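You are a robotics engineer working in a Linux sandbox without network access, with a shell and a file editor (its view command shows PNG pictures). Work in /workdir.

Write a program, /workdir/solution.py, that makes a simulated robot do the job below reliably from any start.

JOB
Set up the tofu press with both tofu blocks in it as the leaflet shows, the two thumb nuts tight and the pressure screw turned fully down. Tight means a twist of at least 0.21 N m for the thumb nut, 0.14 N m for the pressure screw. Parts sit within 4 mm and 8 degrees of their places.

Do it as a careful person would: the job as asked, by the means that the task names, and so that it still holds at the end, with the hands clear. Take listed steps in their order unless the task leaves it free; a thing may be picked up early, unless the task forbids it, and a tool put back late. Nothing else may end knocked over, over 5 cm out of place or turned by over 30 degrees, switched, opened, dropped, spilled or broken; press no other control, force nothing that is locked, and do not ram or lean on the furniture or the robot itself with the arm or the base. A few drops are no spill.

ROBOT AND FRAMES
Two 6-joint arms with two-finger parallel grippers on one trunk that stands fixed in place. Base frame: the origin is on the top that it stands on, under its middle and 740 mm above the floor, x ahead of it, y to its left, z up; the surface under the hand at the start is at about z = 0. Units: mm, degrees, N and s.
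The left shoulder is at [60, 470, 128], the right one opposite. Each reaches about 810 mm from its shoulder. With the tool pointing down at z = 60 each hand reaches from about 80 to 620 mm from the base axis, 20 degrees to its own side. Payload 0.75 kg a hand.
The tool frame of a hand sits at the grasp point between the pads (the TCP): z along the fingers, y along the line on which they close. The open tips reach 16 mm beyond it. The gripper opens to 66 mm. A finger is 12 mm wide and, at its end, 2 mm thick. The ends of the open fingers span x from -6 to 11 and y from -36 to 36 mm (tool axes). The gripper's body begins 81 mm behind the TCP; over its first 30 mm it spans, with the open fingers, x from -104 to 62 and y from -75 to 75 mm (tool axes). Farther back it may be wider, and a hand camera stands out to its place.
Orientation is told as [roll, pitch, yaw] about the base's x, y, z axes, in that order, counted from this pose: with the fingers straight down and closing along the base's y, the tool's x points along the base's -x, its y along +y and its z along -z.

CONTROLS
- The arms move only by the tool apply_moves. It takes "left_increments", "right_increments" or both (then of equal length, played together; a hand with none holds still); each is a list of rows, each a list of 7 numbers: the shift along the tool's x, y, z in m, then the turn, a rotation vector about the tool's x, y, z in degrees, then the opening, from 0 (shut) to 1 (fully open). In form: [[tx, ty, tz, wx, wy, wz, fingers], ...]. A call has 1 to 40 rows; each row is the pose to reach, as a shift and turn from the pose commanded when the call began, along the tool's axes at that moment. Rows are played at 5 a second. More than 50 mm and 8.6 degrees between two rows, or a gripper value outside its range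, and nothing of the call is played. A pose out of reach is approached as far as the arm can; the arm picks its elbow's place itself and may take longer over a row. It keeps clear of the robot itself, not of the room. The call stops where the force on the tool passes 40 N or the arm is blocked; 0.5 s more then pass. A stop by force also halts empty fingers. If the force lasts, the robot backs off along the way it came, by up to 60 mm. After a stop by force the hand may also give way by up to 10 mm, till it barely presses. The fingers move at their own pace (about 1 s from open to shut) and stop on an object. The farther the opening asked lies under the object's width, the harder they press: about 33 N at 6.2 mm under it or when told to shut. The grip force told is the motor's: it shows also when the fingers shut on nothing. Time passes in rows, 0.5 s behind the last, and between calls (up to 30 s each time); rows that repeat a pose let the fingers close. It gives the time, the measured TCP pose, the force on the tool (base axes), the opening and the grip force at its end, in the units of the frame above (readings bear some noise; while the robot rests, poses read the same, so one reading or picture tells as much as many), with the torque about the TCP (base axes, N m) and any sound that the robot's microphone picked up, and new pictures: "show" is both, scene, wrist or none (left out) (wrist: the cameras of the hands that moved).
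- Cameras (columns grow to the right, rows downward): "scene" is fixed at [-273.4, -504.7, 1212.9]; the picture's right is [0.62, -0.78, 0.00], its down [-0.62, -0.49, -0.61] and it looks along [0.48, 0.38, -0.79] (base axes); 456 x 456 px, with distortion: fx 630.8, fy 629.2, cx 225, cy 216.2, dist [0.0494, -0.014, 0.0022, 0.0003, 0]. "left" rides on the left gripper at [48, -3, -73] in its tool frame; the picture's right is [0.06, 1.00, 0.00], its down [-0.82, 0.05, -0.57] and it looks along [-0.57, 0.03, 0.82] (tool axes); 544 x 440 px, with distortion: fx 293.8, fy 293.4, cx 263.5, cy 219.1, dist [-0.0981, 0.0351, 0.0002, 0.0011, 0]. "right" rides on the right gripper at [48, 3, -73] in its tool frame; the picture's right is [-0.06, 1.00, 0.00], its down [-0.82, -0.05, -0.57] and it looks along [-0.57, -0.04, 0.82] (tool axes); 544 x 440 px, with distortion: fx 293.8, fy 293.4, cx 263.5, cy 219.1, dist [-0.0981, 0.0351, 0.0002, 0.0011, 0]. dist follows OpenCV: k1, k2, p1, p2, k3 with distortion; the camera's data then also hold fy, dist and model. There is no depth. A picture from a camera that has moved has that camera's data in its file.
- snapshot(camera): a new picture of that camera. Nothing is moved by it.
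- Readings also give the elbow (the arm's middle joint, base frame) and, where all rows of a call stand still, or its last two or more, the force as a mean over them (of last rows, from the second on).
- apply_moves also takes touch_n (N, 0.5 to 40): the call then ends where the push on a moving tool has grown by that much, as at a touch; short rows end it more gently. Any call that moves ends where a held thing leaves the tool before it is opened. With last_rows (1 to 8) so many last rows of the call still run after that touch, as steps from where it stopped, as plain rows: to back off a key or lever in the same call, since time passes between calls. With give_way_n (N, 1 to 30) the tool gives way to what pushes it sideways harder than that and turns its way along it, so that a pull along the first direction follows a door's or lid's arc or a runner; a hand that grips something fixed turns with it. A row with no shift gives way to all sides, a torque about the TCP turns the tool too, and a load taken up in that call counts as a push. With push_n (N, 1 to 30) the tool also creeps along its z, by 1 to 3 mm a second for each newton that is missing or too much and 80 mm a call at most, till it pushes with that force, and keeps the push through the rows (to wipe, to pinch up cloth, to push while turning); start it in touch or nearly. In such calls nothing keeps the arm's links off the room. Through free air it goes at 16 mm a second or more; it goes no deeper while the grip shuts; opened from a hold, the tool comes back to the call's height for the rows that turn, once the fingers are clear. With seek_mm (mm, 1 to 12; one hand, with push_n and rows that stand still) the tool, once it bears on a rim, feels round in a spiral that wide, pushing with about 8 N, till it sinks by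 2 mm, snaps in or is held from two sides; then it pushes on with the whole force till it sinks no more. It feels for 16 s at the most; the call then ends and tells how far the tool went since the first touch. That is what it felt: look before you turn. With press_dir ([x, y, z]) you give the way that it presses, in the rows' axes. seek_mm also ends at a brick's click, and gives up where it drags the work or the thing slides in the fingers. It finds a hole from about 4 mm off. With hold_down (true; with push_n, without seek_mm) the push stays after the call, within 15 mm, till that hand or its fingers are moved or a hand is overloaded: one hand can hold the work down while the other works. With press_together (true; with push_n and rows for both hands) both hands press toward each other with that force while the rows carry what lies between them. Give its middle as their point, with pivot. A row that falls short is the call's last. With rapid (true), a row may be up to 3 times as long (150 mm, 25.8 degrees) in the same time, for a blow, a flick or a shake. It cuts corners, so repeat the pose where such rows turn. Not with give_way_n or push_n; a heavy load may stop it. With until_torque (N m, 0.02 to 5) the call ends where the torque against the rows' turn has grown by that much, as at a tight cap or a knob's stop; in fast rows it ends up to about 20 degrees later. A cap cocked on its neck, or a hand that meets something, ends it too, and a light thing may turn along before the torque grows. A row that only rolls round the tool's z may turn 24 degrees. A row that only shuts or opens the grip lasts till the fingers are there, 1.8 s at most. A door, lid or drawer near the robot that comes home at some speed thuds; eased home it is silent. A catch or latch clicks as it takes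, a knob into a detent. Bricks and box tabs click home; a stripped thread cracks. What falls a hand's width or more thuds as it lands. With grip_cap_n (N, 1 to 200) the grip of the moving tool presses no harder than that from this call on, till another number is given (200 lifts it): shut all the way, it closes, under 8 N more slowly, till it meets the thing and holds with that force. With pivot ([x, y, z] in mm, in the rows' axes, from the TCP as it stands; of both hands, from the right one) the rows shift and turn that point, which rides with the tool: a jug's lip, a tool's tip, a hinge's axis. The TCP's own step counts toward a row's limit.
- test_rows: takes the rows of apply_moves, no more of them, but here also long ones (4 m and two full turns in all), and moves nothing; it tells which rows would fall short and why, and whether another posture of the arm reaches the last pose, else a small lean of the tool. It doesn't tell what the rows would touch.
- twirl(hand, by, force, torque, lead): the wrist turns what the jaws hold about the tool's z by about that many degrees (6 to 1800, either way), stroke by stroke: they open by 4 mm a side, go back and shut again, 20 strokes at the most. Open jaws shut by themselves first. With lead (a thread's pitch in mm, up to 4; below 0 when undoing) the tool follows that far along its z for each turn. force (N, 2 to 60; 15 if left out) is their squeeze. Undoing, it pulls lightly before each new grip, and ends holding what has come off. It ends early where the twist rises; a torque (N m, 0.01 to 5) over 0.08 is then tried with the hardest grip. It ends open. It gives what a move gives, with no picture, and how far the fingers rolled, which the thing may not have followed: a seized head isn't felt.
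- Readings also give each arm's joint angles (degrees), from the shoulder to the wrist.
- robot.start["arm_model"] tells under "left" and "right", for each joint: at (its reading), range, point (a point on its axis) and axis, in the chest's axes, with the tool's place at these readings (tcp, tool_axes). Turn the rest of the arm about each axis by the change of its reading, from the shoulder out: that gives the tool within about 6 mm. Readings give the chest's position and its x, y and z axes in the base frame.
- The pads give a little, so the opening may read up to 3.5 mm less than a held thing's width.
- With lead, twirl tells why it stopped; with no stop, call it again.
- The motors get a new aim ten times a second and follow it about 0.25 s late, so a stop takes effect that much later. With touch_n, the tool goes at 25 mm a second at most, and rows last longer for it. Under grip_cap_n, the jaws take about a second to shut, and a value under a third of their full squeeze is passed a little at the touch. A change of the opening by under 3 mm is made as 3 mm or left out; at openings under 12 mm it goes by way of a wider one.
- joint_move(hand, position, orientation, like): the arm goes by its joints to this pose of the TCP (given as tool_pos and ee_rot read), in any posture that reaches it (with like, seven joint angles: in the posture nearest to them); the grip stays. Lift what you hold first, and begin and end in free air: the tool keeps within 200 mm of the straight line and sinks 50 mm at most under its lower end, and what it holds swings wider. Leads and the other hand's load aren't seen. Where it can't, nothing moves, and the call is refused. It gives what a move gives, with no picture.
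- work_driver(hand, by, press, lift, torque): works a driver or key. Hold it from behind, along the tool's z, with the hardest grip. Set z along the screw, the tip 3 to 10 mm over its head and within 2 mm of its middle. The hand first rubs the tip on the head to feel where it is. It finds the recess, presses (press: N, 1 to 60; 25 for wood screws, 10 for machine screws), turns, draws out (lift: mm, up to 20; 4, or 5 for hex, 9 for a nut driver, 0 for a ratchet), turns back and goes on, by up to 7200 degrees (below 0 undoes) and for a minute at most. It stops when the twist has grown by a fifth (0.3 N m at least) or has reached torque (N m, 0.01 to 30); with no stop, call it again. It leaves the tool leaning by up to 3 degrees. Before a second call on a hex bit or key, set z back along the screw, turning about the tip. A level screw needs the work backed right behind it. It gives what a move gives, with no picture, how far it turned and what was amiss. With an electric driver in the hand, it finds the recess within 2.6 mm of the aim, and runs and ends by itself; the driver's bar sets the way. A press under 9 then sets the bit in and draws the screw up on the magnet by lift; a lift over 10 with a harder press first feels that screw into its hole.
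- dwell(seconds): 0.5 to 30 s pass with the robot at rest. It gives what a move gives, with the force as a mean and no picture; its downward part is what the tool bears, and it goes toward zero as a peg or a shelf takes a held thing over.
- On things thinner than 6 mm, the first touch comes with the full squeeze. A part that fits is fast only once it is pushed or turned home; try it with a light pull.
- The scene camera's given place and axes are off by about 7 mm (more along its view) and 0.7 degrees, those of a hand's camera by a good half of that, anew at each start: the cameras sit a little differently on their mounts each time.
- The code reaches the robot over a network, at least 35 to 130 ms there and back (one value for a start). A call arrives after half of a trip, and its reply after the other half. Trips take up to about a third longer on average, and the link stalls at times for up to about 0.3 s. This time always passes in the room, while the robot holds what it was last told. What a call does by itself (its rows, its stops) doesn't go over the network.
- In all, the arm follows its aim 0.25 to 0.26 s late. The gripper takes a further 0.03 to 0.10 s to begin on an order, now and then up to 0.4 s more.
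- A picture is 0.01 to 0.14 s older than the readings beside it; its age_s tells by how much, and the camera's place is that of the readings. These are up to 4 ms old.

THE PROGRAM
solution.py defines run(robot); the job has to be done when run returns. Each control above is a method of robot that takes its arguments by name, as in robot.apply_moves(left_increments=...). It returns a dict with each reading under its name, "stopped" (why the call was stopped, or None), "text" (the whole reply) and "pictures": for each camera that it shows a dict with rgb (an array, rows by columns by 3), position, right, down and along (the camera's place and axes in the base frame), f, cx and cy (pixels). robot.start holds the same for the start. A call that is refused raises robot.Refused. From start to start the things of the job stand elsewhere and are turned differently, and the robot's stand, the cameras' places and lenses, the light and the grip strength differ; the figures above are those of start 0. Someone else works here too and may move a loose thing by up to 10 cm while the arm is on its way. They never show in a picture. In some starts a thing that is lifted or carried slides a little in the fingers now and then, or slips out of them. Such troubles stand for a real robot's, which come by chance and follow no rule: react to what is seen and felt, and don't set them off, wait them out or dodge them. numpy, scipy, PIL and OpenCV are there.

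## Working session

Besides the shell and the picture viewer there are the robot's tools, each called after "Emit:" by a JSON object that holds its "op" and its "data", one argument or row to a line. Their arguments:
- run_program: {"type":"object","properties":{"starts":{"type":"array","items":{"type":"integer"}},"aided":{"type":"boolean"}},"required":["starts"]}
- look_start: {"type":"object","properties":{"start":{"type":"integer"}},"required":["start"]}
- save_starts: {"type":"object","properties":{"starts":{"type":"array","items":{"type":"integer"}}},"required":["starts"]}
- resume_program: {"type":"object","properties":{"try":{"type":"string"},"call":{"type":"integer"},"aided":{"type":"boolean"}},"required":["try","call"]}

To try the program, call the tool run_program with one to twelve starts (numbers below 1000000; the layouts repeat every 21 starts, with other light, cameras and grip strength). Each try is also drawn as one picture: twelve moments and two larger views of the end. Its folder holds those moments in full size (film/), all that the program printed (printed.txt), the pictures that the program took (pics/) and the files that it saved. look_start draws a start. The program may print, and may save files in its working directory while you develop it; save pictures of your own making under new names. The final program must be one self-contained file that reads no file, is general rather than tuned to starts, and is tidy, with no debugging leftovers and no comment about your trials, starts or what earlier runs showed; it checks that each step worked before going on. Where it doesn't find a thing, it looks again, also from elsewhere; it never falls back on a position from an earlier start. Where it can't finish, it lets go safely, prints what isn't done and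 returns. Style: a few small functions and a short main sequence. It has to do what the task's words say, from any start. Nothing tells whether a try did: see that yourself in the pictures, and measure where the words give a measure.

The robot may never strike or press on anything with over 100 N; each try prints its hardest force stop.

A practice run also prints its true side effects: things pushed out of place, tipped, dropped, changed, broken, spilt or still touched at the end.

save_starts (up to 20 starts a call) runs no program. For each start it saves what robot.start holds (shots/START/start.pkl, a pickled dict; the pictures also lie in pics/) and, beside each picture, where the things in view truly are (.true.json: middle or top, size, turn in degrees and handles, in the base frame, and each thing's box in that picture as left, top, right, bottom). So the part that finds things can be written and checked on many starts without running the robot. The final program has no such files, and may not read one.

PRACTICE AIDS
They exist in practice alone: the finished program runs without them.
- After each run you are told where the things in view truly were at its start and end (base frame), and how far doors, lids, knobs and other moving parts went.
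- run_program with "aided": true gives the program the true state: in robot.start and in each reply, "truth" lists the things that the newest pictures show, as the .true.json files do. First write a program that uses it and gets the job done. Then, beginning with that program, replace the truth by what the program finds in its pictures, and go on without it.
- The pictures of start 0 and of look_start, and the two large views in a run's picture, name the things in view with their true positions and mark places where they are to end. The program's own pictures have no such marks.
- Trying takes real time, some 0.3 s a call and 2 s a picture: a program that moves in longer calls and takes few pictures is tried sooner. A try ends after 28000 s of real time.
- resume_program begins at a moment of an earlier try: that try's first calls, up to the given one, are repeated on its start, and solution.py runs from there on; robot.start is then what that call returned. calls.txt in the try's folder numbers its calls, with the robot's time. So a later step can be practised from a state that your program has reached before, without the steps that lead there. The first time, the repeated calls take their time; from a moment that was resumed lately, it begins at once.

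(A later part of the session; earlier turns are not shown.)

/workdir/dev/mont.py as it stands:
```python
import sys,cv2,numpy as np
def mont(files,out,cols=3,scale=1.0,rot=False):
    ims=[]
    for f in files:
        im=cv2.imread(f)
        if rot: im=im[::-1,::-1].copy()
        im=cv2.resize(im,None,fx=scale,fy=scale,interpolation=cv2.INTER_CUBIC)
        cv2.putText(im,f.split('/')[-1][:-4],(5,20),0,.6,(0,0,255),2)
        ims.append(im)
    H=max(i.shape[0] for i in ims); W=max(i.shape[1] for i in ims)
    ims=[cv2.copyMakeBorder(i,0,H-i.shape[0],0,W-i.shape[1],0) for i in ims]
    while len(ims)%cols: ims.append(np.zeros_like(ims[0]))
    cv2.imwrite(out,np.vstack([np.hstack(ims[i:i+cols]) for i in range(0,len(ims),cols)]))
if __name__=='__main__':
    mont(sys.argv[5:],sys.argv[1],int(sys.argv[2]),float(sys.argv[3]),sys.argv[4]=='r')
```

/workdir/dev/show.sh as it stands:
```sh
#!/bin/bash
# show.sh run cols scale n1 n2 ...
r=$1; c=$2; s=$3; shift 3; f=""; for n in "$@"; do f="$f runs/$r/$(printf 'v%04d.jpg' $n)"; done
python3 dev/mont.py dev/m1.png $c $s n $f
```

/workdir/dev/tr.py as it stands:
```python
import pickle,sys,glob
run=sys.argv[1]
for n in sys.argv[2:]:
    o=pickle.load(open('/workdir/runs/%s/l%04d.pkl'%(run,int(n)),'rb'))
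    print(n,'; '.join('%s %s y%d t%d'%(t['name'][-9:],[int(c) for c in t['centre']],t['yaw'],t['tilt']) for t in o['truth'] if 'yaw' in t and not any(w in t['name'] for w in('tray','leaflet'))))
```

```bash
cd /workdir; cat runs/031_start1/trace.txt | cut -c1-200 | head -200
```

```text
538 >> == end
538 >> == step 11
539 apply r [ 313.3 -289.7  257.9] F [4.4 2.8 2.4] M 0.07 op 48.1 0.0 
540    bias [-0.3  0.2 -0.5 -0.7  1.7  1.4  1.8 -1.4  1.3] [-0.  -0.3]
540    obs pressing plate True 1.00 0.00 0.38 4.00 0.91 0.80 35.00 shift [ -3.   16.5 -21.9  -6.2  -1.2   0.1] at [242.8 -26.4  53.1]
540    obs cross bar False 0.00 0.00 0.18 0.00 0.00 0.18 0.00 shift [0. 0. 0. 0. 0. 0.] at [234.9  -8.6 112.7]
540    obs washer False 0.00 0.00 0.18 0.00 0.00 0.18 0.00 shift [ 0. -0. -0. -0. -0.  0.] at [326.7  -7.9 130.4]
540    obs washer False 0.00 0.00 0.18 0.00 0.00 0.18 0.00 shift [-0.  0.  0.  0.  0.  0.] at [143.   -8.6 129.6]
540    obs pressure screw True 0.00 0.84 0.83 68.00 0.89 0.86 66.00 shift [1.2 0.2 0.  0.5 0.3 0. ] at [ 427.6 -264.6   58.7]
540    obs screw holder True 0.00 0.86 0.79 77.00 0.86 0.79 77.00 shift [-0.  -0.2  0.2 -0.   0.1  0. ] at [ 427.6 -265.6    5.6]
540    search NUT 0.72 [ 274.5 -239.5    3.3]
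540    obs thumb nut True 0.00 0.94 0.71 62.00 0.94 0.71 62.00 shift [ 0.2  0.1  0.4  0.1 -0.   0.6] at [ 274.7 -239.4    3.7]
540    search NUT 0.47 [190.  -24.9   4.8]
540    obs thumb nut True 0.00 0.94 0.70 62.00 0.94 0.70 62.00 shift [ 0.  -0.1  0.2  0.1 -0.   0.3] at [ 274.7 -239.5    3.9]
541 apply r [ 411.6 -260.7  256.1] F [-6.2 -3.1 -3.6] M 0.03 op 48.1 0.1 
542    bias [-0.4  0.2 -0.5 -0.7  1.7  1.4  1.7 -1.7  1.4] [ 0.  -0.4]
542    obs thumb nut False 0.00 0.00 0.18 0.00 0.00 0.18 0.00 shift [ 0.  0.  0.  0. -0.  0.] at [ 274.7 -239.5    3.9]
542    obs pressing plate False 0.00 0.00 0.45 15.00 0.00 0.38 3.00 shift [ 0.  0.  0.  0. -0. -0.] at [242.9 -27.6  52.2]
542    obs cross bar False 0.00 0.00 0.18 0.00 0.00 0.18 0.00 shift [0. 0. 0. 0. 0. 0.] at [235.   -8.8 112.7]
542    obs washer False 0.00 0.00 0.18 0.00 0.00 0.18 0.00 shift [-0.  0.  0. -0. -0. -0.] at [326.8  -8.2 130.4]
542    obs washer False 0.00 0.00 0.18 0.00 0.00 0.18 0.00 shift [ 0.  0.  0. -0.  0. -0.] at [143.1  -8.8 129.6]
542    obs thumb nut False 0.00 0.00 0.18 0.00 0.00 0.18 0.00 shift [ 0.  0.  0.  0. -0.  0.] at [ 274.7 -239.5    3.9]
542    obs pressure screw True 0.00 0.77 0.83 64.00 0.83 0.83 66.00 shift [-0.  -0.1 -0.1  0.1  0.1  0.1] at [ 427.2 -264.5   58.3]
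542    obs screw holder True 0.00 0.93 0.75 59.00 0.93 0.75 59.00 shift [-0.   0.1  0.2  0.1  0.   0. ] at [ 427.5 -265.7    5.7]
542    search NUT 0.56 [280.8 -25.1   4.1]
543 apply r [ 198.7 -259.   260.8] F [1.9 3.  2.8] M 0.05 op 48.1 0.0 
544    bias [-0.4  0.2 -0.5 -0.7  1.7  1.4  1.7 -1.6  1.4] [ 0.  -0.3]
544    obs thumb nut True 0.00 0.95 0.92 64.00 0.95 0.92 64.00 shift [ 0.1  0.1  0.2  0.  -0.1  1.1] at [ 274.9 -239.3    4.1]
544    obs pressing plate True 0.00 0.78 0.62 48.00 0.81 0.50 51.00 shift [ 1.1  0.4  1.8 -1.7 -0.   0.3] at [241.9 -28.   53.9]
544    obs cross bar True 0.00 0.95 0.72 81.00 0.95 0.72 81.00 shift [ 0.4 -0.3 -0.1  0.   0.  -0.3] at [235.4  -9.2 112.6]
544    obs washer True 1.00 0.00 0.37 43.00 0.72 0.53 50.00 shift [ 5.3  0.9 11.1  5.8 -6.4  1.2] at [329.8  -3.9 141.5]
544    obs washer False 0.00 0.00 0.18 0.00 0.00 0.18 0.00 shift [ 0.  0.  0.  0. -0.  0.] at [143.1  -8.9 129.6]
544    obs thumb nut True 0.00 0.95 0.91 64.00 0.95 0.91 64.00 shift [ 0.   0.  -0.   0.  -0.1  0.7] at [ 274.5 -239.1    3.9]
544    obs pressure screw False 0.00 0.00 0.18 0.00 0.00 0.46 8.00 shift [ 0.  0.  0. -0. -0. -0.] at [ 427.2 -264.3   58.4]
544    obs screw holder True 0.00 0.86 0.74 37.00 0.97 0.73 35.00 shift [ 0.1  0.  -0.4 -0.   0.   0. ] at [ 427.3 -265.4    5.5]
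544    search NUT 0.59 [283.7   9.1   4.7]
545 apply r [ 359.5 -374.7  253.2] F [-4.5 -1.  -3.2] M 0.04 op 48.1 0.1 
546    bias [-0.4  0.2 -0.5 -0.6  1.7  1.4  1.7 -1.5  1.4] [-0.1 -0.5]
546    obs thumb nut True 0.00 0.85 0.79 60.00 0.85 0.79 59.00 shift [-0.1  0.   0.2  0.1 -0.   0.1] at [ 274.3 -239.6    4.9]
546    obs pressing plate False 0.00 0.00 0.18 0.00 0.00 0.18 0.00 shift [ 0. -0.  0.  0. -0. -0.] at [241.3 -27.5  53.7]
546    obs cross bar False 0.00 0.00 0.18 0.00 0.00 0.18 0.00 shift [ 0.  0.  0. -0.  0.  0.] at [235.7  -9.4 112.6]
546    obs washer False 0.00 0.00 0.18 0.00 0.00 0.18 0.00 shift [ 0.  0.  0.  0.  0. -0.] at [330.1  -4.1 141.5]
546    obs washer False 0.00 0.00 0.18 0.00 0.00 0.18 0.00 shift [-0.  0.  0.  0. -0.  0.] at [143.1  -8.8 129.6]
546    obs thumb nut True 0.00 0.88 0.78 60.00 0.83 0.78 58.00 shift [0.  0.  0.  0.1 0.  0.2] at [ 274.3 -239.6    4.9]
546    obs pressure screw False 0.00 0.00 0.36 4.00 0.00 0.46 25.00 shift [ 0.  0.  0. -0.  0.  0.] at [ 427.1 -264.2   58.3]
546    obs screw holder True 0.00 0.95 0.83 66.00 0.95 0.83 66.00 shift [-0.   0.  -0.1 -0.   0.   0. ] at [ 427.3 -265.5    5.5]
546    search NUT 0.58 [ 419.6 -249.5    4.5]
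547 apply r [ 386.3 -161.6  257.3] F [-5.1 -6.  -4.3] M -0.04 op 48.1 0.1 
548    bias [-0.4  0.2 -0.5 -0.6  1.7  1.4  1.7 -1.6  1.3] [-0.  -0.4]
548    obs thumb nut False 0.00 0.00 0.18 0.00 0.00 0.18 0.00 shift [-0.  0.  0.  0. -0.  0.] at [ 274.3 -239.6    5. ]
548    obs pressing plate True 0.00 0.68 0.56 66.00 0.65 0.54 74.00 shift [-2.2 -3.4 -4.3 -1.   1.3 -0.9] at [243.5 -23.7  50. ]
548    obs cross bar True 0.00 0.78 0.67 76.00 0.74 0.61 79.00 shift [ 0.1 -0.1 -0.   0.   0.  -0. ] at [235.8  -9.4 112.7]
548    obs washer False 0.00 0.00 0.47 22.00 0.00 0.42 43.00 shift [0. 0. 0. 0. 0. 0.] at [330.2  -4.2 141.5]
548    obs washer False 0.00 0.00 0.18 0.00 0.00 0.18 0.00 shift [ 0.  0. -0.  0. -0. -0.] at [143.1  -8.9 129.6]
548    obs thumb nut False 0.00 0.00 0.18 0.00 0.00 0.18 0.00 shift [-0.  0.  0.  0.  0.  0.] at [ 274.3 -239.6    5. ]
548    obs pressure screw True 0.00 0.65 0.83 66.00 0.77 0.83 66.00 shift [-0.1  0.1  0.1  0.2 -0.1  0. ] at [ 427.  -264.3   58.3]
548    obs screw holder True 0.00 0.90 0.75 76.00 0.90 0.75 76.00 shift [ 0.1 -0.1 -0.1  0.   0.   0. ] at [ 427.3 -265.4    5.4]
548    search NUT 0.56 [306.5 114.7   4.3]
549 apply r [ 133.9 -235.2  260.9] F [2.3 3.3 2.7] M 0.04 op 48.1 0.1 
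550    bias [-0.3  0.1 -0.5 -0.6  1.7  1.4  1.8 -1.5  1.2] [-0.  -0.4]
550    obs thumb nut True 0.00 0.83 0.86 64.00 0.89 0.86 64.00 shift [ 0.   0.1 -0.  -0.  -0.   0.1] at [ 274.4 -239.4    4.9]
550    obs pressing plate True 0.00 0.70 0.57 77.00 0.80 0.56 84.00 shift [ 0.1 -0.3 -0.7  0.1  0.4 -0.1] at [243.4 -23.1  49.2]
550    obs cross bar True 0.00 0.84 0.77 249.00 0.84 0.78 250.00 shift [ 0.1  0.   0.  -0.   0.  -0. ] at [236.   -9.4 112.6]
550    obs washer True 0.00 0.62 0.49 52.00 0.65 0.50 50.00 shift [-5.9 -1.7  4.7 -1.6  0.3 -1.6] at [327.3 -10.3 145.3]
550    obs washer True 0.00 0.78 0.79 43.00 0.82 0.81 44.00 shift [ 0.1 -0.1 -0.5  0.  -0.   0.1] at [143.3  -8.8 129.1]
550    obs thumb nut True 0.00 0.84 0.87 62.00 0.88 0.87 64.00 shift [ 0.  -0.  -0.   0.  -0.   0.3] at [ 274.3 -239.3    5.1]
550    obs pressure screw True 0.00 0.79 0.67 41.00 0.77 0.73 40.00 shift [ 0.  -0.  -0.2 -0.2 -0.2  0.1] at [ 426.7 -264.2   58.4]
550    obs screw holder True 0.00 0.96 0.78 68.00 0.96 0.78 68.00 shift [ 0.  -0.  -0.1 -0.   0.1  0. ] at [ 427.1 -265.2    5.5]
550    search NUT 0.56 [238.6  19.6   4.2]
551 apply r [251.  -49.1 237.5] F [-3.9 -6.8 -2.8] M 0.05 op 48.1 0.0 
552    bias [-0.3  0.1 -0.5 -0.6  1.7  1.4  1.8 -1.5  1.3] [-0.  -0.4]
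552    obs thumb nut False 0.00 0.00 0.18 0.00 0.00 0.18 0.00 shift [ 0.  0.  0.  0. -0.  0.] at [ 274.2 -239.5    5.4]
552    obs pressing plate True 0.00 0.57 0.62 74.00 0.67 0.63 20.00 shift [-0.3 -0.6 -0.6 -0.4  0.5 -0.3] at [243.5 -22.   48.6]
552    obs cross bar True 1.00 0.00 0.37 222.00 0.90 0.76 212.00 shift [-0.  -3.4 -0.  -0.   0.2  0.1] at [235.9 -12.4 112.9]
552    obs washer False 0.00 0.49 0.78 39.00 0.46 0.78 39.00 shift [ 0.  0.  0.  0.  0. -0.] at [326.9 -10.4 145.8]
552    obs washer True 0.00 0.82 0.80 34.00 0.79 0.80 32.00 shift [-0.5 -0.3  0.5  0.1  0.1 -0.1] at [143.4  -9.5 129.6]
552    obs thumb nut False 0.00 0.00 0.18 0.00 0.00 0.18 0.00 shift [ 0.  0.  0. -0. -0. -0.] at [ 274.3 -238.6    4.8]
552    obs pressure screw False 0.00 0.00 0.18 0.00 0.00 0.18 0.00 shift [-0.  0.  0.  0.  0. -0.] at [ 426.5 -263.6   58.4]
552    obs screw holder False 0.00 0.00 0.18 0.00 0.00 0.18 0.00 shift [ 0. -0.  0. -0. -0. -0.] at [ 427.  -264.6    5.3]
552    search NUT 0.67 [241.5  55.4   4. ]
553 apply r [210.1 -56.4 256.6] F [-2.5 -7.1 -4.8] M -0.05 op 48.1 0.0 
554    bias [-0.4  0.1 -0.5 -0.6  1.8  1.4  1.7 -1.   0.7] [-0.1 -0.7]
554    obs thumb nut False 0.00 0.00 0.18 0.00 0.00 0.18 0.00 shift [ 0.  0.  0. -0. -0. -0.] at [ 274.3 -238.6    4.8]
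554    obs pressing plate True 1.00 0.50 0.59 64.00 0.59 0.71 67.00 shift [ 0.7 -1.1  2.6 -4.9  7.1 -0.1] at [243.8 -18.7  48.9]
554    obs cross bar True 0.00 0.99 0.80 177.00 0.99 0.80 177.00 shift [ 0.  -0.   0.  -0.1  0.   0. ] at [236.  -10.4 113. ]
554    obs washer False 0.00 0.00 0.18 0.00 0.00 0.27 6.00 shift [ 0.  0.  0. -0.  0. -0.] at [327.1  -9.6 145.7]
554    obs washer True 0.00 0.82 0.84 44.00 0.83 0.85 44.00 shift [-0.1 -0.   0.1  0.  -0.  -0. ] at [143.4  -9.6 129.7]
554    obs thumb nut False 0.00 0.00 0.18 0.00 0.00 0.18 0.00 shift [ 0.  0. -0. -0. -0.  0.] at [ 274.2 -238.6    4.8]
554    obs pressure screw False 0.00 0.00 0.18 0.00 0.00 0.18 0.00 shift [ 0. -0. -0.  0. -0.  0.] at [ 426.4 -263.5   58.4]
554    obs screw holder False 0.00 0.00 0.18 0.00 0.00 0.18 0.00 shift [ 0. -0.  0. -0.  0.  0.] at [ 427.  -264.6    5.3]
554    search NUT 0.69 [260.   44.4   3.7]
555 apply r [315.9 -35.4 233.2] F [0.2 1.7 1.2] M 0.05 op 48.1 0.0 
556    bias [-0.4  0.1 -0.5 -0.6  1.8  1.4  1.6 -1.   0.6] [-0.  -0.7]
556    obs thumb nut False 0.00 0.00 0.18 0.00 0.00 0.18 0.00 shift [ 0.  0. -0. -0. -0.  0.] at [ 274.2 -238.6    4.8]
556    obs pressing plate True 0.00 0.90 0.52 10.00 0.90 0.52 10.00 shift [ 0.4 -0.1  2.2 -0.5 -0.2 -0. ] at [242.6 -18.8  50.8]
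556    obs cross bar True 0.00 0.88 0.69 117.00 0.87 0.68 116.00 shift [-0.  -0.   0.1 -0.1 -0.1 -0. ] at [235.7 -10.4 113. ]
556    obs washer False 0.00 0.00 0.44 51.00 0.00 0.43 51.00 shift [-0.  0.  0. -0. -0. -0.] at [327.1  -9.6 145.7]
556    obs washer False 0.00 0.00 0.18 0.00 0.00 0.18 0.00 shift [-0.  0.  0.  0.  0. -0.] at [143.4  -9.6 129.7]
556    obs thumb nut False 0.00 0.00 0.18 0.00 0.00 0.18 0.00 shift [ 0.  0.  0. -0.  0. -0.] at [ 274.2 -238.5    4.8]
556    obs pressure screw False 0.00 0.00 0.18 0.00 0.00 0.18 0.00 shift [ 0.  0.  0.  0. -0.  0.] at [ 426.4 -263.5   58.4]
556    obs screw holder False 0.00 0.00 0.18 0.00 0.00 0.18 0.00 shift [-0.  0.  0.  0. -0.  0.] at [ 427.  -264.6    5.3]
556    search NUT 0.6 [606.7   9.2   4.1]
557 apply r [ 356.  -296.5  199.6] F [5.3 2.8 1.3] M -0.01 op 48.1 0.0 
558    bias [-0.4  0.1 -0.5 -0.6  1.8  1.4  1.6 -1.   0.5] [-0.  -0.7]
558    obs thumb nut True 0.00 0.74 0.73 23.00 0.86 0.73 22.00 shift [-0.1  0.1  0.1  0.1  0.  -0. ] at [ 274.2 -238.5    4.8]
558    obs pressing plate True 1.00 0.49 0.61 49.00 0.77 0.57 60.00 shift [ -3.5   5.   -0.3  -1.2 -10.1   1.9] at [245.5 -24.   50.8]
558    obs cross bar True 0.00 0.85 0.75 186.00 0.86 0.75 186.00 shift [ 0.1  0.1 -0.   0.  -0.1  0. ] at [235.9 -10.3 112.9]
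558    obs washer False 0.00 0.00 0.42 52.00 0.00 0.45 52.00 shift [-0.  0.  0.  0.  0. -0.] at [326.9  -9.9 145.9]
558    obs washer False 0.00 0.00 0.18 0.00 0.00 0.18 0.00 shift [-0.  0.  0.  0.  0. -0.] at [143.5  -9.6 129.6]
558    obs thumb nut True 0.00 0.73 0.72 22.00 0.86 0.72 22.00 shift [-0.   0.  -0.   0.1 -0.  -0.1] at [ 273.9 -238.6    5.4]
558    obs pressure screw True 0.00 0.75 0.79 57.00 0.81 0.82 58.00 shift [-0.  -0.   0.   0.2  0.2  0. ] at [ 426.3 -263.5   58.5]
558    obs screw holder True 0.00 0.92 0.80 77.00 0.92 0.80 77.00 shift [-0.1 -0.2 -0.1 -0.   0.1 -0. ] at [ 427.  -264.6    5.3]
558    search NUT 0.49 [281.2 -17.    4.2]
559 apply r [ 451.  -280.7  196.5] F [-6.4 -3.3 -2.8] M 0.07 op 48.1 0.1 
560    bias [-0.4  0.1 -0.5 -0.6  1.8  1.4  1.7 -1.   0.7] [-0.  -0.7]
560    obs thumb nut True 0.00 0.91 0.88 64.00 0.91 0.88 64.00 shift [-0.  -0.  -0.   0.   0.   0.2] at [ 273.9 -238.5    5.4]
560    obs pressing plate False 0.00 0.00 0.18 0.00 0.00 0.18 0.00 shift [-0. -0.  0.  0. -0. -0.] at [244.  -23.9  51.4]
560    obs cross bar False 0.00 0.00 0.40 32.00 0.00 0.40 35.00 shift [-0.  0.  0.  0.  0. -0.] at [235.8 -10.2 112.9]
560    obs washer False 0.00 0.00 0.31 29.00 0.00 0.38 28.00 shift [-0. -0.  0.  0. -0. -0.] at [327.   -9.7 145.8]
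560    obs washer False 0.00 0.00 0.18 0.00 0.00 0.18 0.00 shift [-0.  0.  0. -0. -0. -0.] at [143.5  -9.6 129.7]
560    obs thumb nut True 0.00 0.92 0.87 64.00 0.92 0.87 64.00 shift [ 0.  -0.   0.  -0.   0.   0.2] at [ 273.9 -238.5    5.4]
560    obs pressure screw True 1.00 0.70 0.71 64.00 0.92 0.77 64.00 shift [-0.8 -0.4  3.4 -2.6  9.5 -4.2] at [ 426.6 -264.3   62. ]
560    obs screw holder True 0.00 0.91 0.85 56.00 0.91 0.85 56.00 shift [ 0.  -0.   0.  -0.   0.1 -0. ] at [ 426.9 -264.7    5.4]
560    search NUT 0.43 [ 499.4 -306.     3.8]
561 apply r [ 242.3 -252.4  198.6] F [4.6 3.4 1.2] M 0.01 op 48.1 0.1 
562    bias [-0.4  0.1 -0.5 -0.6  1.8  1.4  1.7 -0.9  0.6] [ 0.  -0.7]
562    obs thumb nut True 0.00 0.92 0.75 62.00 0.92 0.75 62.00 shift [-0.   0.  -0.   0.   0.   0.2] at [ 273.9 -238.5    5.4]
562    obs pressing plate True 0.00 0.76 0.57 60.00 0.84 0.60 69.00 shift [ 0.3 -1.  -1.7  1.2 -0.2 -0.1] at [243.6 -22.4  50. ]
562    obs cross bar True 0.00 0.95 0.74 149.00 0.95 0.74 149.00 shift [ 0.   0.  -0.   0.  -0.1 -0. ] at [235.8 -10.2 112.9]
562    obs washer False 0.00 0.00 0.18 0.00 0.00 0.18 0.00 shift [ 0. -0.  0.  0. -0.  0.] at [326.9  -9.8 145.9]
562    obs washer True 0.00 0.88 0.78 43.00 0.92 0.81 24.00 shift [ 0.2  0.1 -0.4  0.1 -0.1  0. ] at [143.5  -9.4 129.3]
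562    obs thumb nut True 0.00 0.90 0.75 62.00 0.90 0.75 62.00 shift [-0.   0.  -0.   0.   0.   0.2] at [ 273.9 -238.7    5.6]
562    obs pressure screw False 0.00 0.00 0.47 9.00 0.00 0.44 15.00 shift [ 0.  0. -0.  0. -0.  0.] at [ 426.5 -264.5   61.8]
562    obs screw holder True 0.00 0.95 0.69 26.00 0.95 0.69 26.00 shift [ 0.   0.  -0.1 -0.   0.   0. ] at [ 426.9 -264.7    5.3]
562    search NUT 0.53 [201.9  19.2   3.8]
563 apply r [ 391.  -399.4  194.4] F [-5.6 -0.8 -3.4] M 0.05 op 48.1 0.0 
564    bias [-0.4  0.1 -0.5 -0.6  1.8  1.4  1.8 -0.9  0.9] [-0.  -0.6]
564    obs thumb nut False 0.00 0.00 0.18 0.00 0.00 0.18 0.00 shift [-0.  0. -0. -0. -0. -0.] at [ 273.9 -238.8    5.7]
564    obs pressing plate False 0.00 0.00 0.18 0.00 0.00 0.18 0.00 shift [-0. -0.  0. -0. -0. -0.] at [243.  -21.1  49.7]
564    obs cross bar False 0.00 0.00 0.47 47.00 0.00 0.46 47.00 shift [ 0.  0.  0.  0.  0. -0.] at [236.  -10.4 113.3]
564    obs washer True 1.00 0.00 0.37 4.00 0.78 0.49 23.00 shift [ -4.6  -4.1 -14.7  11.4  -2.7   1.4] at [327.1 -14.1 130.5]
564    obs washer False 0.00 0.00 0.18 0.00 0.00 0.18 0.00 shift [ 0. -0.  0. -0. -0.  0.] at [143.5  -9.4 129.2]
564    obs thumb nut False 0.00 0.00 0.18 0.00 0.00 0.18 0.00 shift [ 0.  0.  0. -0.  0.  0.] at [ 273.8 -238.8    5.7]
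564    obs pressure screw True 0.00 0.72 0.76 66.00 0.79 0.78 66.00 shift [ 0.8  0.3 -1.4 -0.7 -3.5  1.4] at [ 426.2 -264.    60.4]
564    obs screw holder True 0.00 0.90 0.75 89.00 0.90 0.75 89.00 shift [ 0.  -0.   0.2 -0.   0.   0. ] at [ 426.8 -264.7    5.5]
564    search NUT 0.47 [ 434.5 -231.2    3.8]
565 apply r [ 423.3 -164.1  200.2] F [-4.6 -3.6 -2.2] M -0.07 op 48.1 0.1 
566    bias [-0.4  0.1 -0.5 -0.6  1.8  1.4  1.8 -0.9  1. ] [-0.  -0.6]
566    obs thumb nut True 0.00 0.91 0.73 64.00 0.91 0.73 64.00 shift [ 0.  -0.   0.   0.   0.   0.1] at [ 273.9 -238.8    5.7]
566    obs pressing plate False 1.00 0.00 0.18 0.00 0.00 0.43 26.00 shift [-0.  0.  0. -0. -0.  0.] at [243.1 -21.1  49.7]
566    obs cross bar True 0.00 0.75 0.51 58.00 0.74 0.52 59.00 shift [0.  0.1 0.  0.  0.  0.1] at [236.  -10.3 113.3]
566    obs washer False 0.00 0.00 0.23 19.00 0.00 0.56 5.00 shift [ 0.  0.  0. -0. -0. -0.] at [327.6 -14.2 129.9]
566    obs washer False 0.00 0.00 0.18 0.00 0.00 0.18 0.00 shift [ 0.  0.  0.  0. -0.  0.] at [143.5  -9.4 129.2]
566    obs thumb nut True 0.00 0.88 0.73 64.00 0.88 0.73 64.00 shift [-0.  -0.  -0.   0.   0.   0.1] at [ 273.9 -238.8    5.7]
566    obs pressure screw False 0.00 0.00 0.18 0.00 0.00 0.18 0.00 shift [-0.  0.  0.  0.  0.  0.] at [ 426.1 -263.6   58.9]
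566    obs screw holder False 0.00 0.00 0.18 0.00 0.00 0.29 43.00 shift [ 0.  0.  0.  0. -0.  0.] at [ 426.8 -264.8    5.5]
566    search NUT 0.43 [275.  85.   3.]
567 apply r [ 173.5 -220.3  199.2] F [2.2 4.6 1.9] M 0.04 op 48.1 0.0 
568    bias [-0.3  0.1 -0.5 -0.6  1.8  1.4  1.8 -1.   0.9] [ 0.1 -0.6]
568    obs thumb nut True 0.00 0.92 0.57 13.00 0.92 0.57 13.00 shift [-0.  0.  0. -0. -0.  0.] at [ 273.9 -238.8    5.7]
568    obs pressing plate True 0.00 1.00 0.58 15.00 1.00 0.58 15.00 shift [-0.4  0.4  0.4  0.3  0.6 -0.5] at [243.5 -21.6  50.1]
568    obs cross bar False 0.00 0.00 0.41 19.00 0.00 0.41 19.00 shift [ 0. -0.  0.  0. -0.  0.] at [236.  -10.3 113.3]
568    obs washer False 0.00 0.00 0.18 0.00 0.00 0.18 0.00 shift [ 0.  0.  0.  0. -0.  0.] at [327.6 -14.2 129.9]
568    obs washer False 0.00 0.00 0.53 6.00 0.00 0.54 5.00 shift [0. 0. 0. 0. 0. 0.] at [143.5  -9.4 129.2]
568    obs thumb nut True 0.00 0.92 0.57 13.00 0.92 0.57 13.00 shift [ 0. -0. -0. -0. -0.  0.] at [ 273.9 -238.8    5.7]
568    obs pressure screw False 0.00 0.00 0.18 0.00 0.00 0.18 0.00 shift [ 0. -0.  0. -0.  0.  0.] at [ 426.  -263.6   58.8]
568    obs screw holder False 0.00 0.00 0.18 0.00 0.00 0.18 0.00 shift [ 0.  0.  0. -0.  0. -0.] at [ 426.8 -264.8    5.5]
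568    search NUT 0.6 [277.5   8.8   3.7]
569 apply r [298.3 -25.5 189.6] F [-0.9 -2.5 -0.4] M 0.06 op 48.1 0.1 
570    bias [-0.3  0.1 -0.5 -0.6  1.8  1.4  1.9 -1.   0.9] [ 0.  -0.6]
570    obs thumb nut False 0.00 0.00 0.18 0.00 0.00 0.18 0.00 shift [ 0.  0.  0.  0.  0. -0.] at [ 273.9 -238.8    5.7]
570    obs pressing plate True 0.00 0.76 0.54 44.00 0.72 0.57 44.00 shift [-0.3  0.3  0.3  0.2  0.5 -0.4] at [243.8 -21.9  50.3]
570    obs cross bar True 0.00 0.83 0.62 78.00 0.83 0.62 78.00 shift [-0.   0.1 -0.  -0.   0.   0.1] at [236.  -10.2 113.3]
570    obs washer False 0.00 0.00 0.19 20.00 0.00 0.31 34.00 shift [-0.  0. -0. -0. -0.  0.] at [327.6 -14.2 129.9]
570    obs washer False 0.00 0.00 0.18 0.00 0.00 0.18 0.00 shift [ 0.  0.  0.  0. -0.  0.] at [143.5  -9.4 129.2]
570    obs thumb nut False 0.00 0.00 0.18 0.00 0.00 0.18 0.00 shift [ 0.  0.  0.  0. -0.  0.] at [ 273.9 -238.8    5.8]
570    obs pressure screw False 0.00 0.00 0.18 0.00 0.00 0.18 0.00 shift [-0.  0.  0.  0.  0.  0.] at [ 426.  -263.6   58.9]
570    obs screw holder False 0.00 0.00 0.18 0.00 0.00 0.18 0.00 shift [-0. -0.  0. -0. -0.  0.] at [ 426.8 -264.7    5.5]
570    search NUT 0.5 [334.3  83.7   4.3]
571 apply r [248.5 -39.5 196.7] F [-3.2 -7.1 -3.2] M 0.03 op 48.1 0.0 
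572    bias [-0.3  0.1 -0.5 -0.6  1.8  1.4  1.9 -0.9  0.8] [ 0.  -0.5]
572    obs thumb nut False 0.00 0.00 0.18 0.00 0.00 0.18 0.00 shift [ 0.  0.  0.  0. -0.  0.] at [ 273.9 -238.8    5.8]
572    obs pressing plate True 1.00 0.00 0.47 48.00 0.56 0.54 43.00 shift [11.1 -7.4  1.3  8.   5.1 -5.4] at [232.8 -15.1  53.5]
572    obs cross bar True 0.00 0.93 0.75 186.00 0.93 0.75 186.00 shift [ 0.   0.1 -0.   0.   0.   0. ] at [236.  -10.1 113.2]
572    obs washer False 1.00 0.00 0.20 35.00 0.00 0.46 51.00 shift [-0.  0.  0. -0.  0.  0.] at [327.6 -14.2 129.9]
572    obs washer True 0.00 0.83 0.74 18.00 0.82 0.72 17.00 shift [-0. -0. -0.  0.  0.  0.] at [143.5  -9.4 129.2]
572    obs thumb nut False 0.00 0.00 0.18 0.00 0.00 0.18 0.00 shift [ 0.  0.  0.  0. -0.  0.] at [ 273.9 -238.7    5.8]
572    obs pressure screw False 0.00 0.00 0.18 0.00 0.00 0.18 0.00 shift [-0.  0.  0.  0. -0.  0.] at [ 426.  -263.6   58.9]
572    obs screw holder False 0.00 0.00 0.18 0.00 0.00 0.18 0.00 shift [-0.  0.  0. -0. -0.  0.] at [ 426.8 -264.7    5.6]
572    search NUT 0.62 [204.4  52.8   4.4]
573 apply r [359.2 -13.9 189. ] F [3.6 5.4 2.4] M 0.07 op 48.1 0.0 
574    bias [-0.3  0.1 -0.5 -0.6  1.8  1.5  1.9 -0.9  0.7] [ 0.  -0.5]
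574    obs thumb nut False 0.00 0.00 0.18 0.00 0.00 0.18 0.00 shift [ 0.  0.  0.  0. -0.  0.] at [ 273.9 -238.7    5.8]
574    obs pressing plate False 0.00 0.00 0.46 22.00 0.00 0.65 9.00 shift [-0. -0. -0.  0. -0.  0.] at [232.8 -15.7  53.6]
574    obs cross bar True 0.00 0.72 0.49 57.00 0.72 0.50 57.00 shift [-0.  0.  0.  0. -0. -0.] at [236.  -10.1 113.3]
574    obs washer False 0.00 0.00 0.47 9.00 0.00 0.39 10.00 shift [-0.  0.  0.  0. -0. -0.] at [327.6 -14.2 129.9]
574    obs washer False 0.00 0.00 0.18 0.00 0.00 0.18 0.00 shift [-0.  0.  0.  0.  0.  0.] at [143.5  -9.4 129.2]
574    obs thumb nut False 0.00 0.00 0.18 0.00 0.00 0.18 0.00 shift [ 0.  0.  0. -0.  0.  0.] at [ 273.9 -238.7    5.8]
574    obs pressure screw False 0.00 0.00 0.18 0.00 0.00 0.18 0.00 shift [ 0.  0.  0. -0. -0.  0.] at [ 426.  -263.6   58.9]
574    obs screw holder False 0.00 0.00 0.18 0.00 0.00 0.18 0.00 shift [ 0.  0.  0. -0. -0. -0.] at [ 426.8 -264.7    5.6]
```

```bash
cd /workdir; awk '$1>=591' runs/031_start1/trace.txt | grep -v bias | cut -c1-170 | tail -75; python3 dev/tr.py 031_start1 540 607 610 618
```

```text
591 apply r [303.9   9.2 211.7] F [-2.2 -3.5 -0.2] M 0.03 op 48.1 0.0 
592    obs thumb nut False 0.00 0.00 0.18 0.00 0.00 0.18 0.00 shift [-0.  0.  0.  0. -0.  0.] at [ 273.8 -238.8    6.1]
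592    obs pressing plate False 0.00 0.00 0.38 8.00 0.00 0.45 10.00 shift [ 0.  0. -0.  0. -0. -0.] at [226.3 -11.8  43.9]
592    obs cross bar True 0.00 0.90 0.61 40.00 0.90 0.62 40.00 shift [-0. -0.  0.  0. -0. -0.] at [235.8  -9.7 113. ]
592    obs washer False 1.00 0.00 0.45 47.00 0.46 0.50 48.00 shift [ 0.  0.  0.  0. -0.  0.] at [318.8 -10.8 153.1]
592    obs washer False 0.00 0.00 0.18 0.00 0.00 0.18 0.00 shift [-0.  0.  0. -0. -0. -0.] at [143.6  -9.6 129.5]
592    obs thumb nut False 0.00 0.00 0.18 0.00 0.00 0.18 0.00 shift [-0.  0.  0. -0. -0. -0.] at [ 273.8 -238.8    6.1]
592    obs pressure screw False 0.00 0.00 0.18 0.00 0.00 0.18 0.00 shift [ 0.  0.  0. -0.  0. -0.] at [ 425.7 -263.5   59.1]
592    obs screw holder False 0.00 0.00 0.18 0.00 0.00 0.18 0.00 shift [ 0.  0. -0. -0. -0. -0.] at [ 426.5 -264.6    5.7]
592    search NUT 0.67 [613.    3.1   3.9]
592    obs thumb nut True 0.00 0.61 0.67 62.00 0.60 0.66 64.00 shift [ 0.7  0.8 -0.1 -0.   0.  -1. ] at [613.4   4.    3.9]
593 test every row is in reach
594 apply r [ 274.1 -230.4   89. ] F [0.5 0.5 1.6] M -0.02 op 66.0 0.0 
595    obs thumb nut True 0.00 0.87 0.91 62.00 0.90 0.91 62.00 shift [ 0.   0.  -0.   0.  -0.   0.2] at [ 273.8 -238.8    6. ]
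595 >>    truth [[([427, -259, 37], 103, 0)], [([326, -8, 140], 111, 0), ([275, -236, 12], 101, 0)], [([239, -8, 89], 0, 0)], [([234, -8, 71], 0, 0)]]
596 apply r [ 272.3 -232.6   50.9] F [-0.7  1.3  1.6] M -0.06 op 50.1 0.1 
597    obs thumb nut True 0.00 0.88 0.92 62.00 0.90 0.92 62.00 shift [ 0.   0.  -0.   0.  -0.   0.1] at [ 273.8 -238.8    6. ]
597 >>    truth [[([427, -259, 37], 103, 0)], [([326, -8, 140], 111, 0), ([275, -236, 12], 101, 0)], [([239, -8, 89], 0, 0)], [([234, -8, 71], 0, 0)]]
598 apply r [ 274.  -231.9   47.5] F [0.6 0.2 2.4] M 0.03 op 43.9 0.1 
598       glide 26.0 [  0.2   0.6 -22.4] [-0.2  0.4  0. ] lag 0.2
599 apply r [ 274.5 -231.5   42.6] F [ 0.5 -0.1  3.3] M 0.0 op 43.9 0.1 
599       glide 22.4 [ -0.3   0.1 -17.5] [-0.2  0.4  0. ] lag 0.0
600 apply r [ 273.9 -232.2   39. ] F [0.4 0.9 2.4] M 0.1 op 43.9 0.0 
600       glide 17.5 [  0.3   0.8 -13.9] [-0.1  0.5 -0.4] lag 0.3
601 apply r [ 274.6 -231.1   33.7] F [1.3 1.3 3.2] M -0.03 op 43.9 0.0 
601       glide 13.9 [-0.4 -0.3 -8.5] [0.  0.6 0.2] lag 0.0
602 apply r [ 274.1 -231.7   28.5] F [0.1 0.  1.7] M 0.03 op 43.9 0.2 
602       glide 8.5 [ 0.1  0.2 -3.3] [ 0.   0.3 -0.3] lag 0.0
603 apply r [ 274.9 -230.8   25.2] F [0.  1.3 1.9] M -0.06 op 43.9 0.1 
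603       glide 3.3 [-0.6 -0.7 -0. ] [0.3 0.4 0.3] lag 0.0
604 apply r [ 274.9 -231.8   24.2] F [2.1 1.8 4.9] M -0.01 op 29.0 32.3 {'grip_cap_n': 200}
605 apply r [ 274.9 -231.8   24.2] F [1.1 2.5 3.7] M 0.02 op 29.0 32.9 {'grip_cap_n': 200}
606 apply r [ 274.4 -232.    64.2] F [-0.1  0.7 -4.2] M 0.0 op 29.0 32.8 
607    obs thumb nut True 0.00 0.81 0.84 46.00 0.85 0.85 47.00 shift [-0.1  0.  -0.1  0.1 -0.2 -0. ] at [ 274.  -239.3   46.4]
607 >>    truth [[([427, -259, 37], 103, 0)], [([326, -8, 140], 111, 0), ([275, -237, 52], 101, 0)], [([239, -8, 89], 0, 0)], [([234, -8, 71], 0, 0)]]
608 test every row is in reach
609 apply r [141.1  -0.5 197.5] F [-2.  -8.7 -3.7] M -0.05 op 29.0 32.8 
610    obs base True 0.00 0.94 0.69 155.00 0.94 0.69 155.00 shift [-0.1 -0.  -0.  -0.  -0.  -0.6] at [235.8  -9.4   0.2]
610    obs cross bar True 0.00 0.93 0.74 160.00 0.93 0.74 160.00 shift [ 0.2  0.3  0.4  0.  -0.   0.2] at [235.8  -9.2 113.4]
610    obs thumb nut True 1.00 0.41 0.55 46.00 0.56 0.65 45.00 shift [ 1.8  1.4 -2.6  0.1 -1.7  0.1] at [146.2  -6.5 176.8]
610 >>    truth [[([427, -259, 37], 103, 0)], [([326, -8, 140], 111, 0), ([146, -8, 187], 136, 1)], [([239, -8, 89], 0, 0)], [([234, -8, 71], 0, 0)]]
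611 apply r [138.3  -2.1 186.1] F [-0.1  1.2  1.7] M 0.03 op 29.0 32.7 
612 apply r [139.5  -1.1 184.8] F [0.4 5.  0.7] M -0.01 op 29.0 32.8 
612       glide 17.4 [ -0.7  -0.2 -16.1] [-0.4  0.3  0. ] lag 2.5
613 apply r [139.   -0.9 180.9] F [-0.4  6.1  1.7] M -0.05 op 29.0 33.0 
613       glide 16.1 [ -0.1  -0.5 -12.2] [-0.2  0.4  0. ] lag 2.1
614 apply r [139.   -0.7 176.5] F [0.4 6.7 2.7] M -0.06 op 29.0 33.2 
614       glide 12.2 [-0.1 -0.7 -7.8] [-0.2  0.3  0. ] lag 1.3
615 apply r [138.9  -1.8 171.5] F [1.4 6.9 1.9] M 0.0 op 29.0 33.2 
615       glide 7.8 [ 0.   0.5 -2.8] [-0.2  0.1 -0.1] lag 0.0
616 apply r [139.   -1.5 171.2] F [0.1 4.9 0.7] M -0.01 op 29.0 33.4 
616       glide 2.8 [-0.1  0.1 -2.5] [-0.2  0.2 -0.1] lag 2.0
617 apply r [139.2  -0.9 168.9] F [0.8 5.  1.4] M -0.02 op 29.0 33.8 
617       glide 2.5 [-0.3 -0.6 -0.2] [-0.2  0.4 -0. ] lag 1.6
617 >> lowered 14.5 [ 0.3  0.6 14.7] [-0.1  0.4  0. ]
618    obs base True 0.00 0.92 0.69 112.00 0.92 0.69 112.00 shift [-0. -0.  0. -0. -0. -0.] at [235.7  -9.2   0.2]
618    obs cross bar True 0.00 0.92 0.68 129.00 0.92 0.68 129.00 shift [ 0.   0.   0.   0.  -0.   0.1] at [235.8  -9.2 113.4]
618    obs thumb nut False 0.00 0.42 0.59 47.00 0.44 0.52 48.00 shift [ 0.  0.  0.  0.  0. -0.] at [143.9  -7.4 148.4]
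618 >>    truth [[([427, -259, 37], 103, 0)], [([326, -8, 140], 111, 0), ([143, -9, 158], 136, 2)], [([239, -8, 89], 0, 0)], [([234, -8, 71], 0, 0)]]
540 ress base [234, -8, 71] y0 t0; drip pan [235, -8, 32] y0 t0; tofu mold [238, -9, 57] y0 t0; ofu block [264, -9, 54] y179 t0; ofu block [211, -9, 54] y0 t0; ing plate [239, -8, 89] y0 t0; cross bar [235, -7, 120] y-180 t0; on washer [326, -8, 130] y-53 t0; on washer [143, -8, 130] y-31 t0; thumb nut [326, -8, 140] y111 t0; thumb nut [275, -236, 12] y101 t0; ure screw [427, -259, 37] y103 t0
607 ress base [234, -8, 71] y0 t0; drip pan [235, -8, 32] y0 t0; tofu mold [238, -9, 57] y0 t0; ofu block [264, -9, 54] y179 t0; ofu block [211, -9, 54] y0 t0; ing plate [239, -8, 89] y0 t0; cross bar [235, -7, 120] y-180 t0; on washer [326, -8, 130] y-53 t0; on washer [143, -8, 130] y-31 t0; thumb nut [326, -8, 140] y111 t0; thumb nut [275, -237, 52] y101 t0; ure screw [427, -259, 37] y103 t0
610 ress base [234, -8, 71] y0 t0; drip pan [235, -8, 32] y0 t0; tofu mold [238, -9, 57] y0 t0; ofu block [264, -9, 54] y179 t0; ofu block [211, -9, 54] y0 t0; ing plate [239, -8, 89] y0 t0; cross bar [235, -7, 120] y-180 t0; on washer [326, -8, 130] y-53 t0; on washer [143, -8, 130] y-31 t0; thumb nut [326, -8, 140] y111 t0; thumb nut [146, -8, 187] y136 t1; ure screw [427, -259, 37] y103 t0
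618 ress base [234, -8, 71] y0 t0; drip pan [235, -8, 32] y0 t0; tofu mold [238, -9, 57] y0 t0; ofu block [264, -9, 54] y179 t0; ofu block [211, -9, 54] y0 t0; ing plate [239, -8, 89] y0 t0; cross bar [235, -7, 120] y-180 t0; on washer [326, -8, 130] y-53 t0; on washer [143, -8, 130] y-31 t0; thumb nut [326, -8, 140] y111 t0; thumb nut [143, -9, 158] y136 t2; ure screw [427, -259, 37] y103 t0
```

```bash
cd /workdir; dev/show.sh 031_start1 2 1 607 610 618 597
```

```text
(no output)
```

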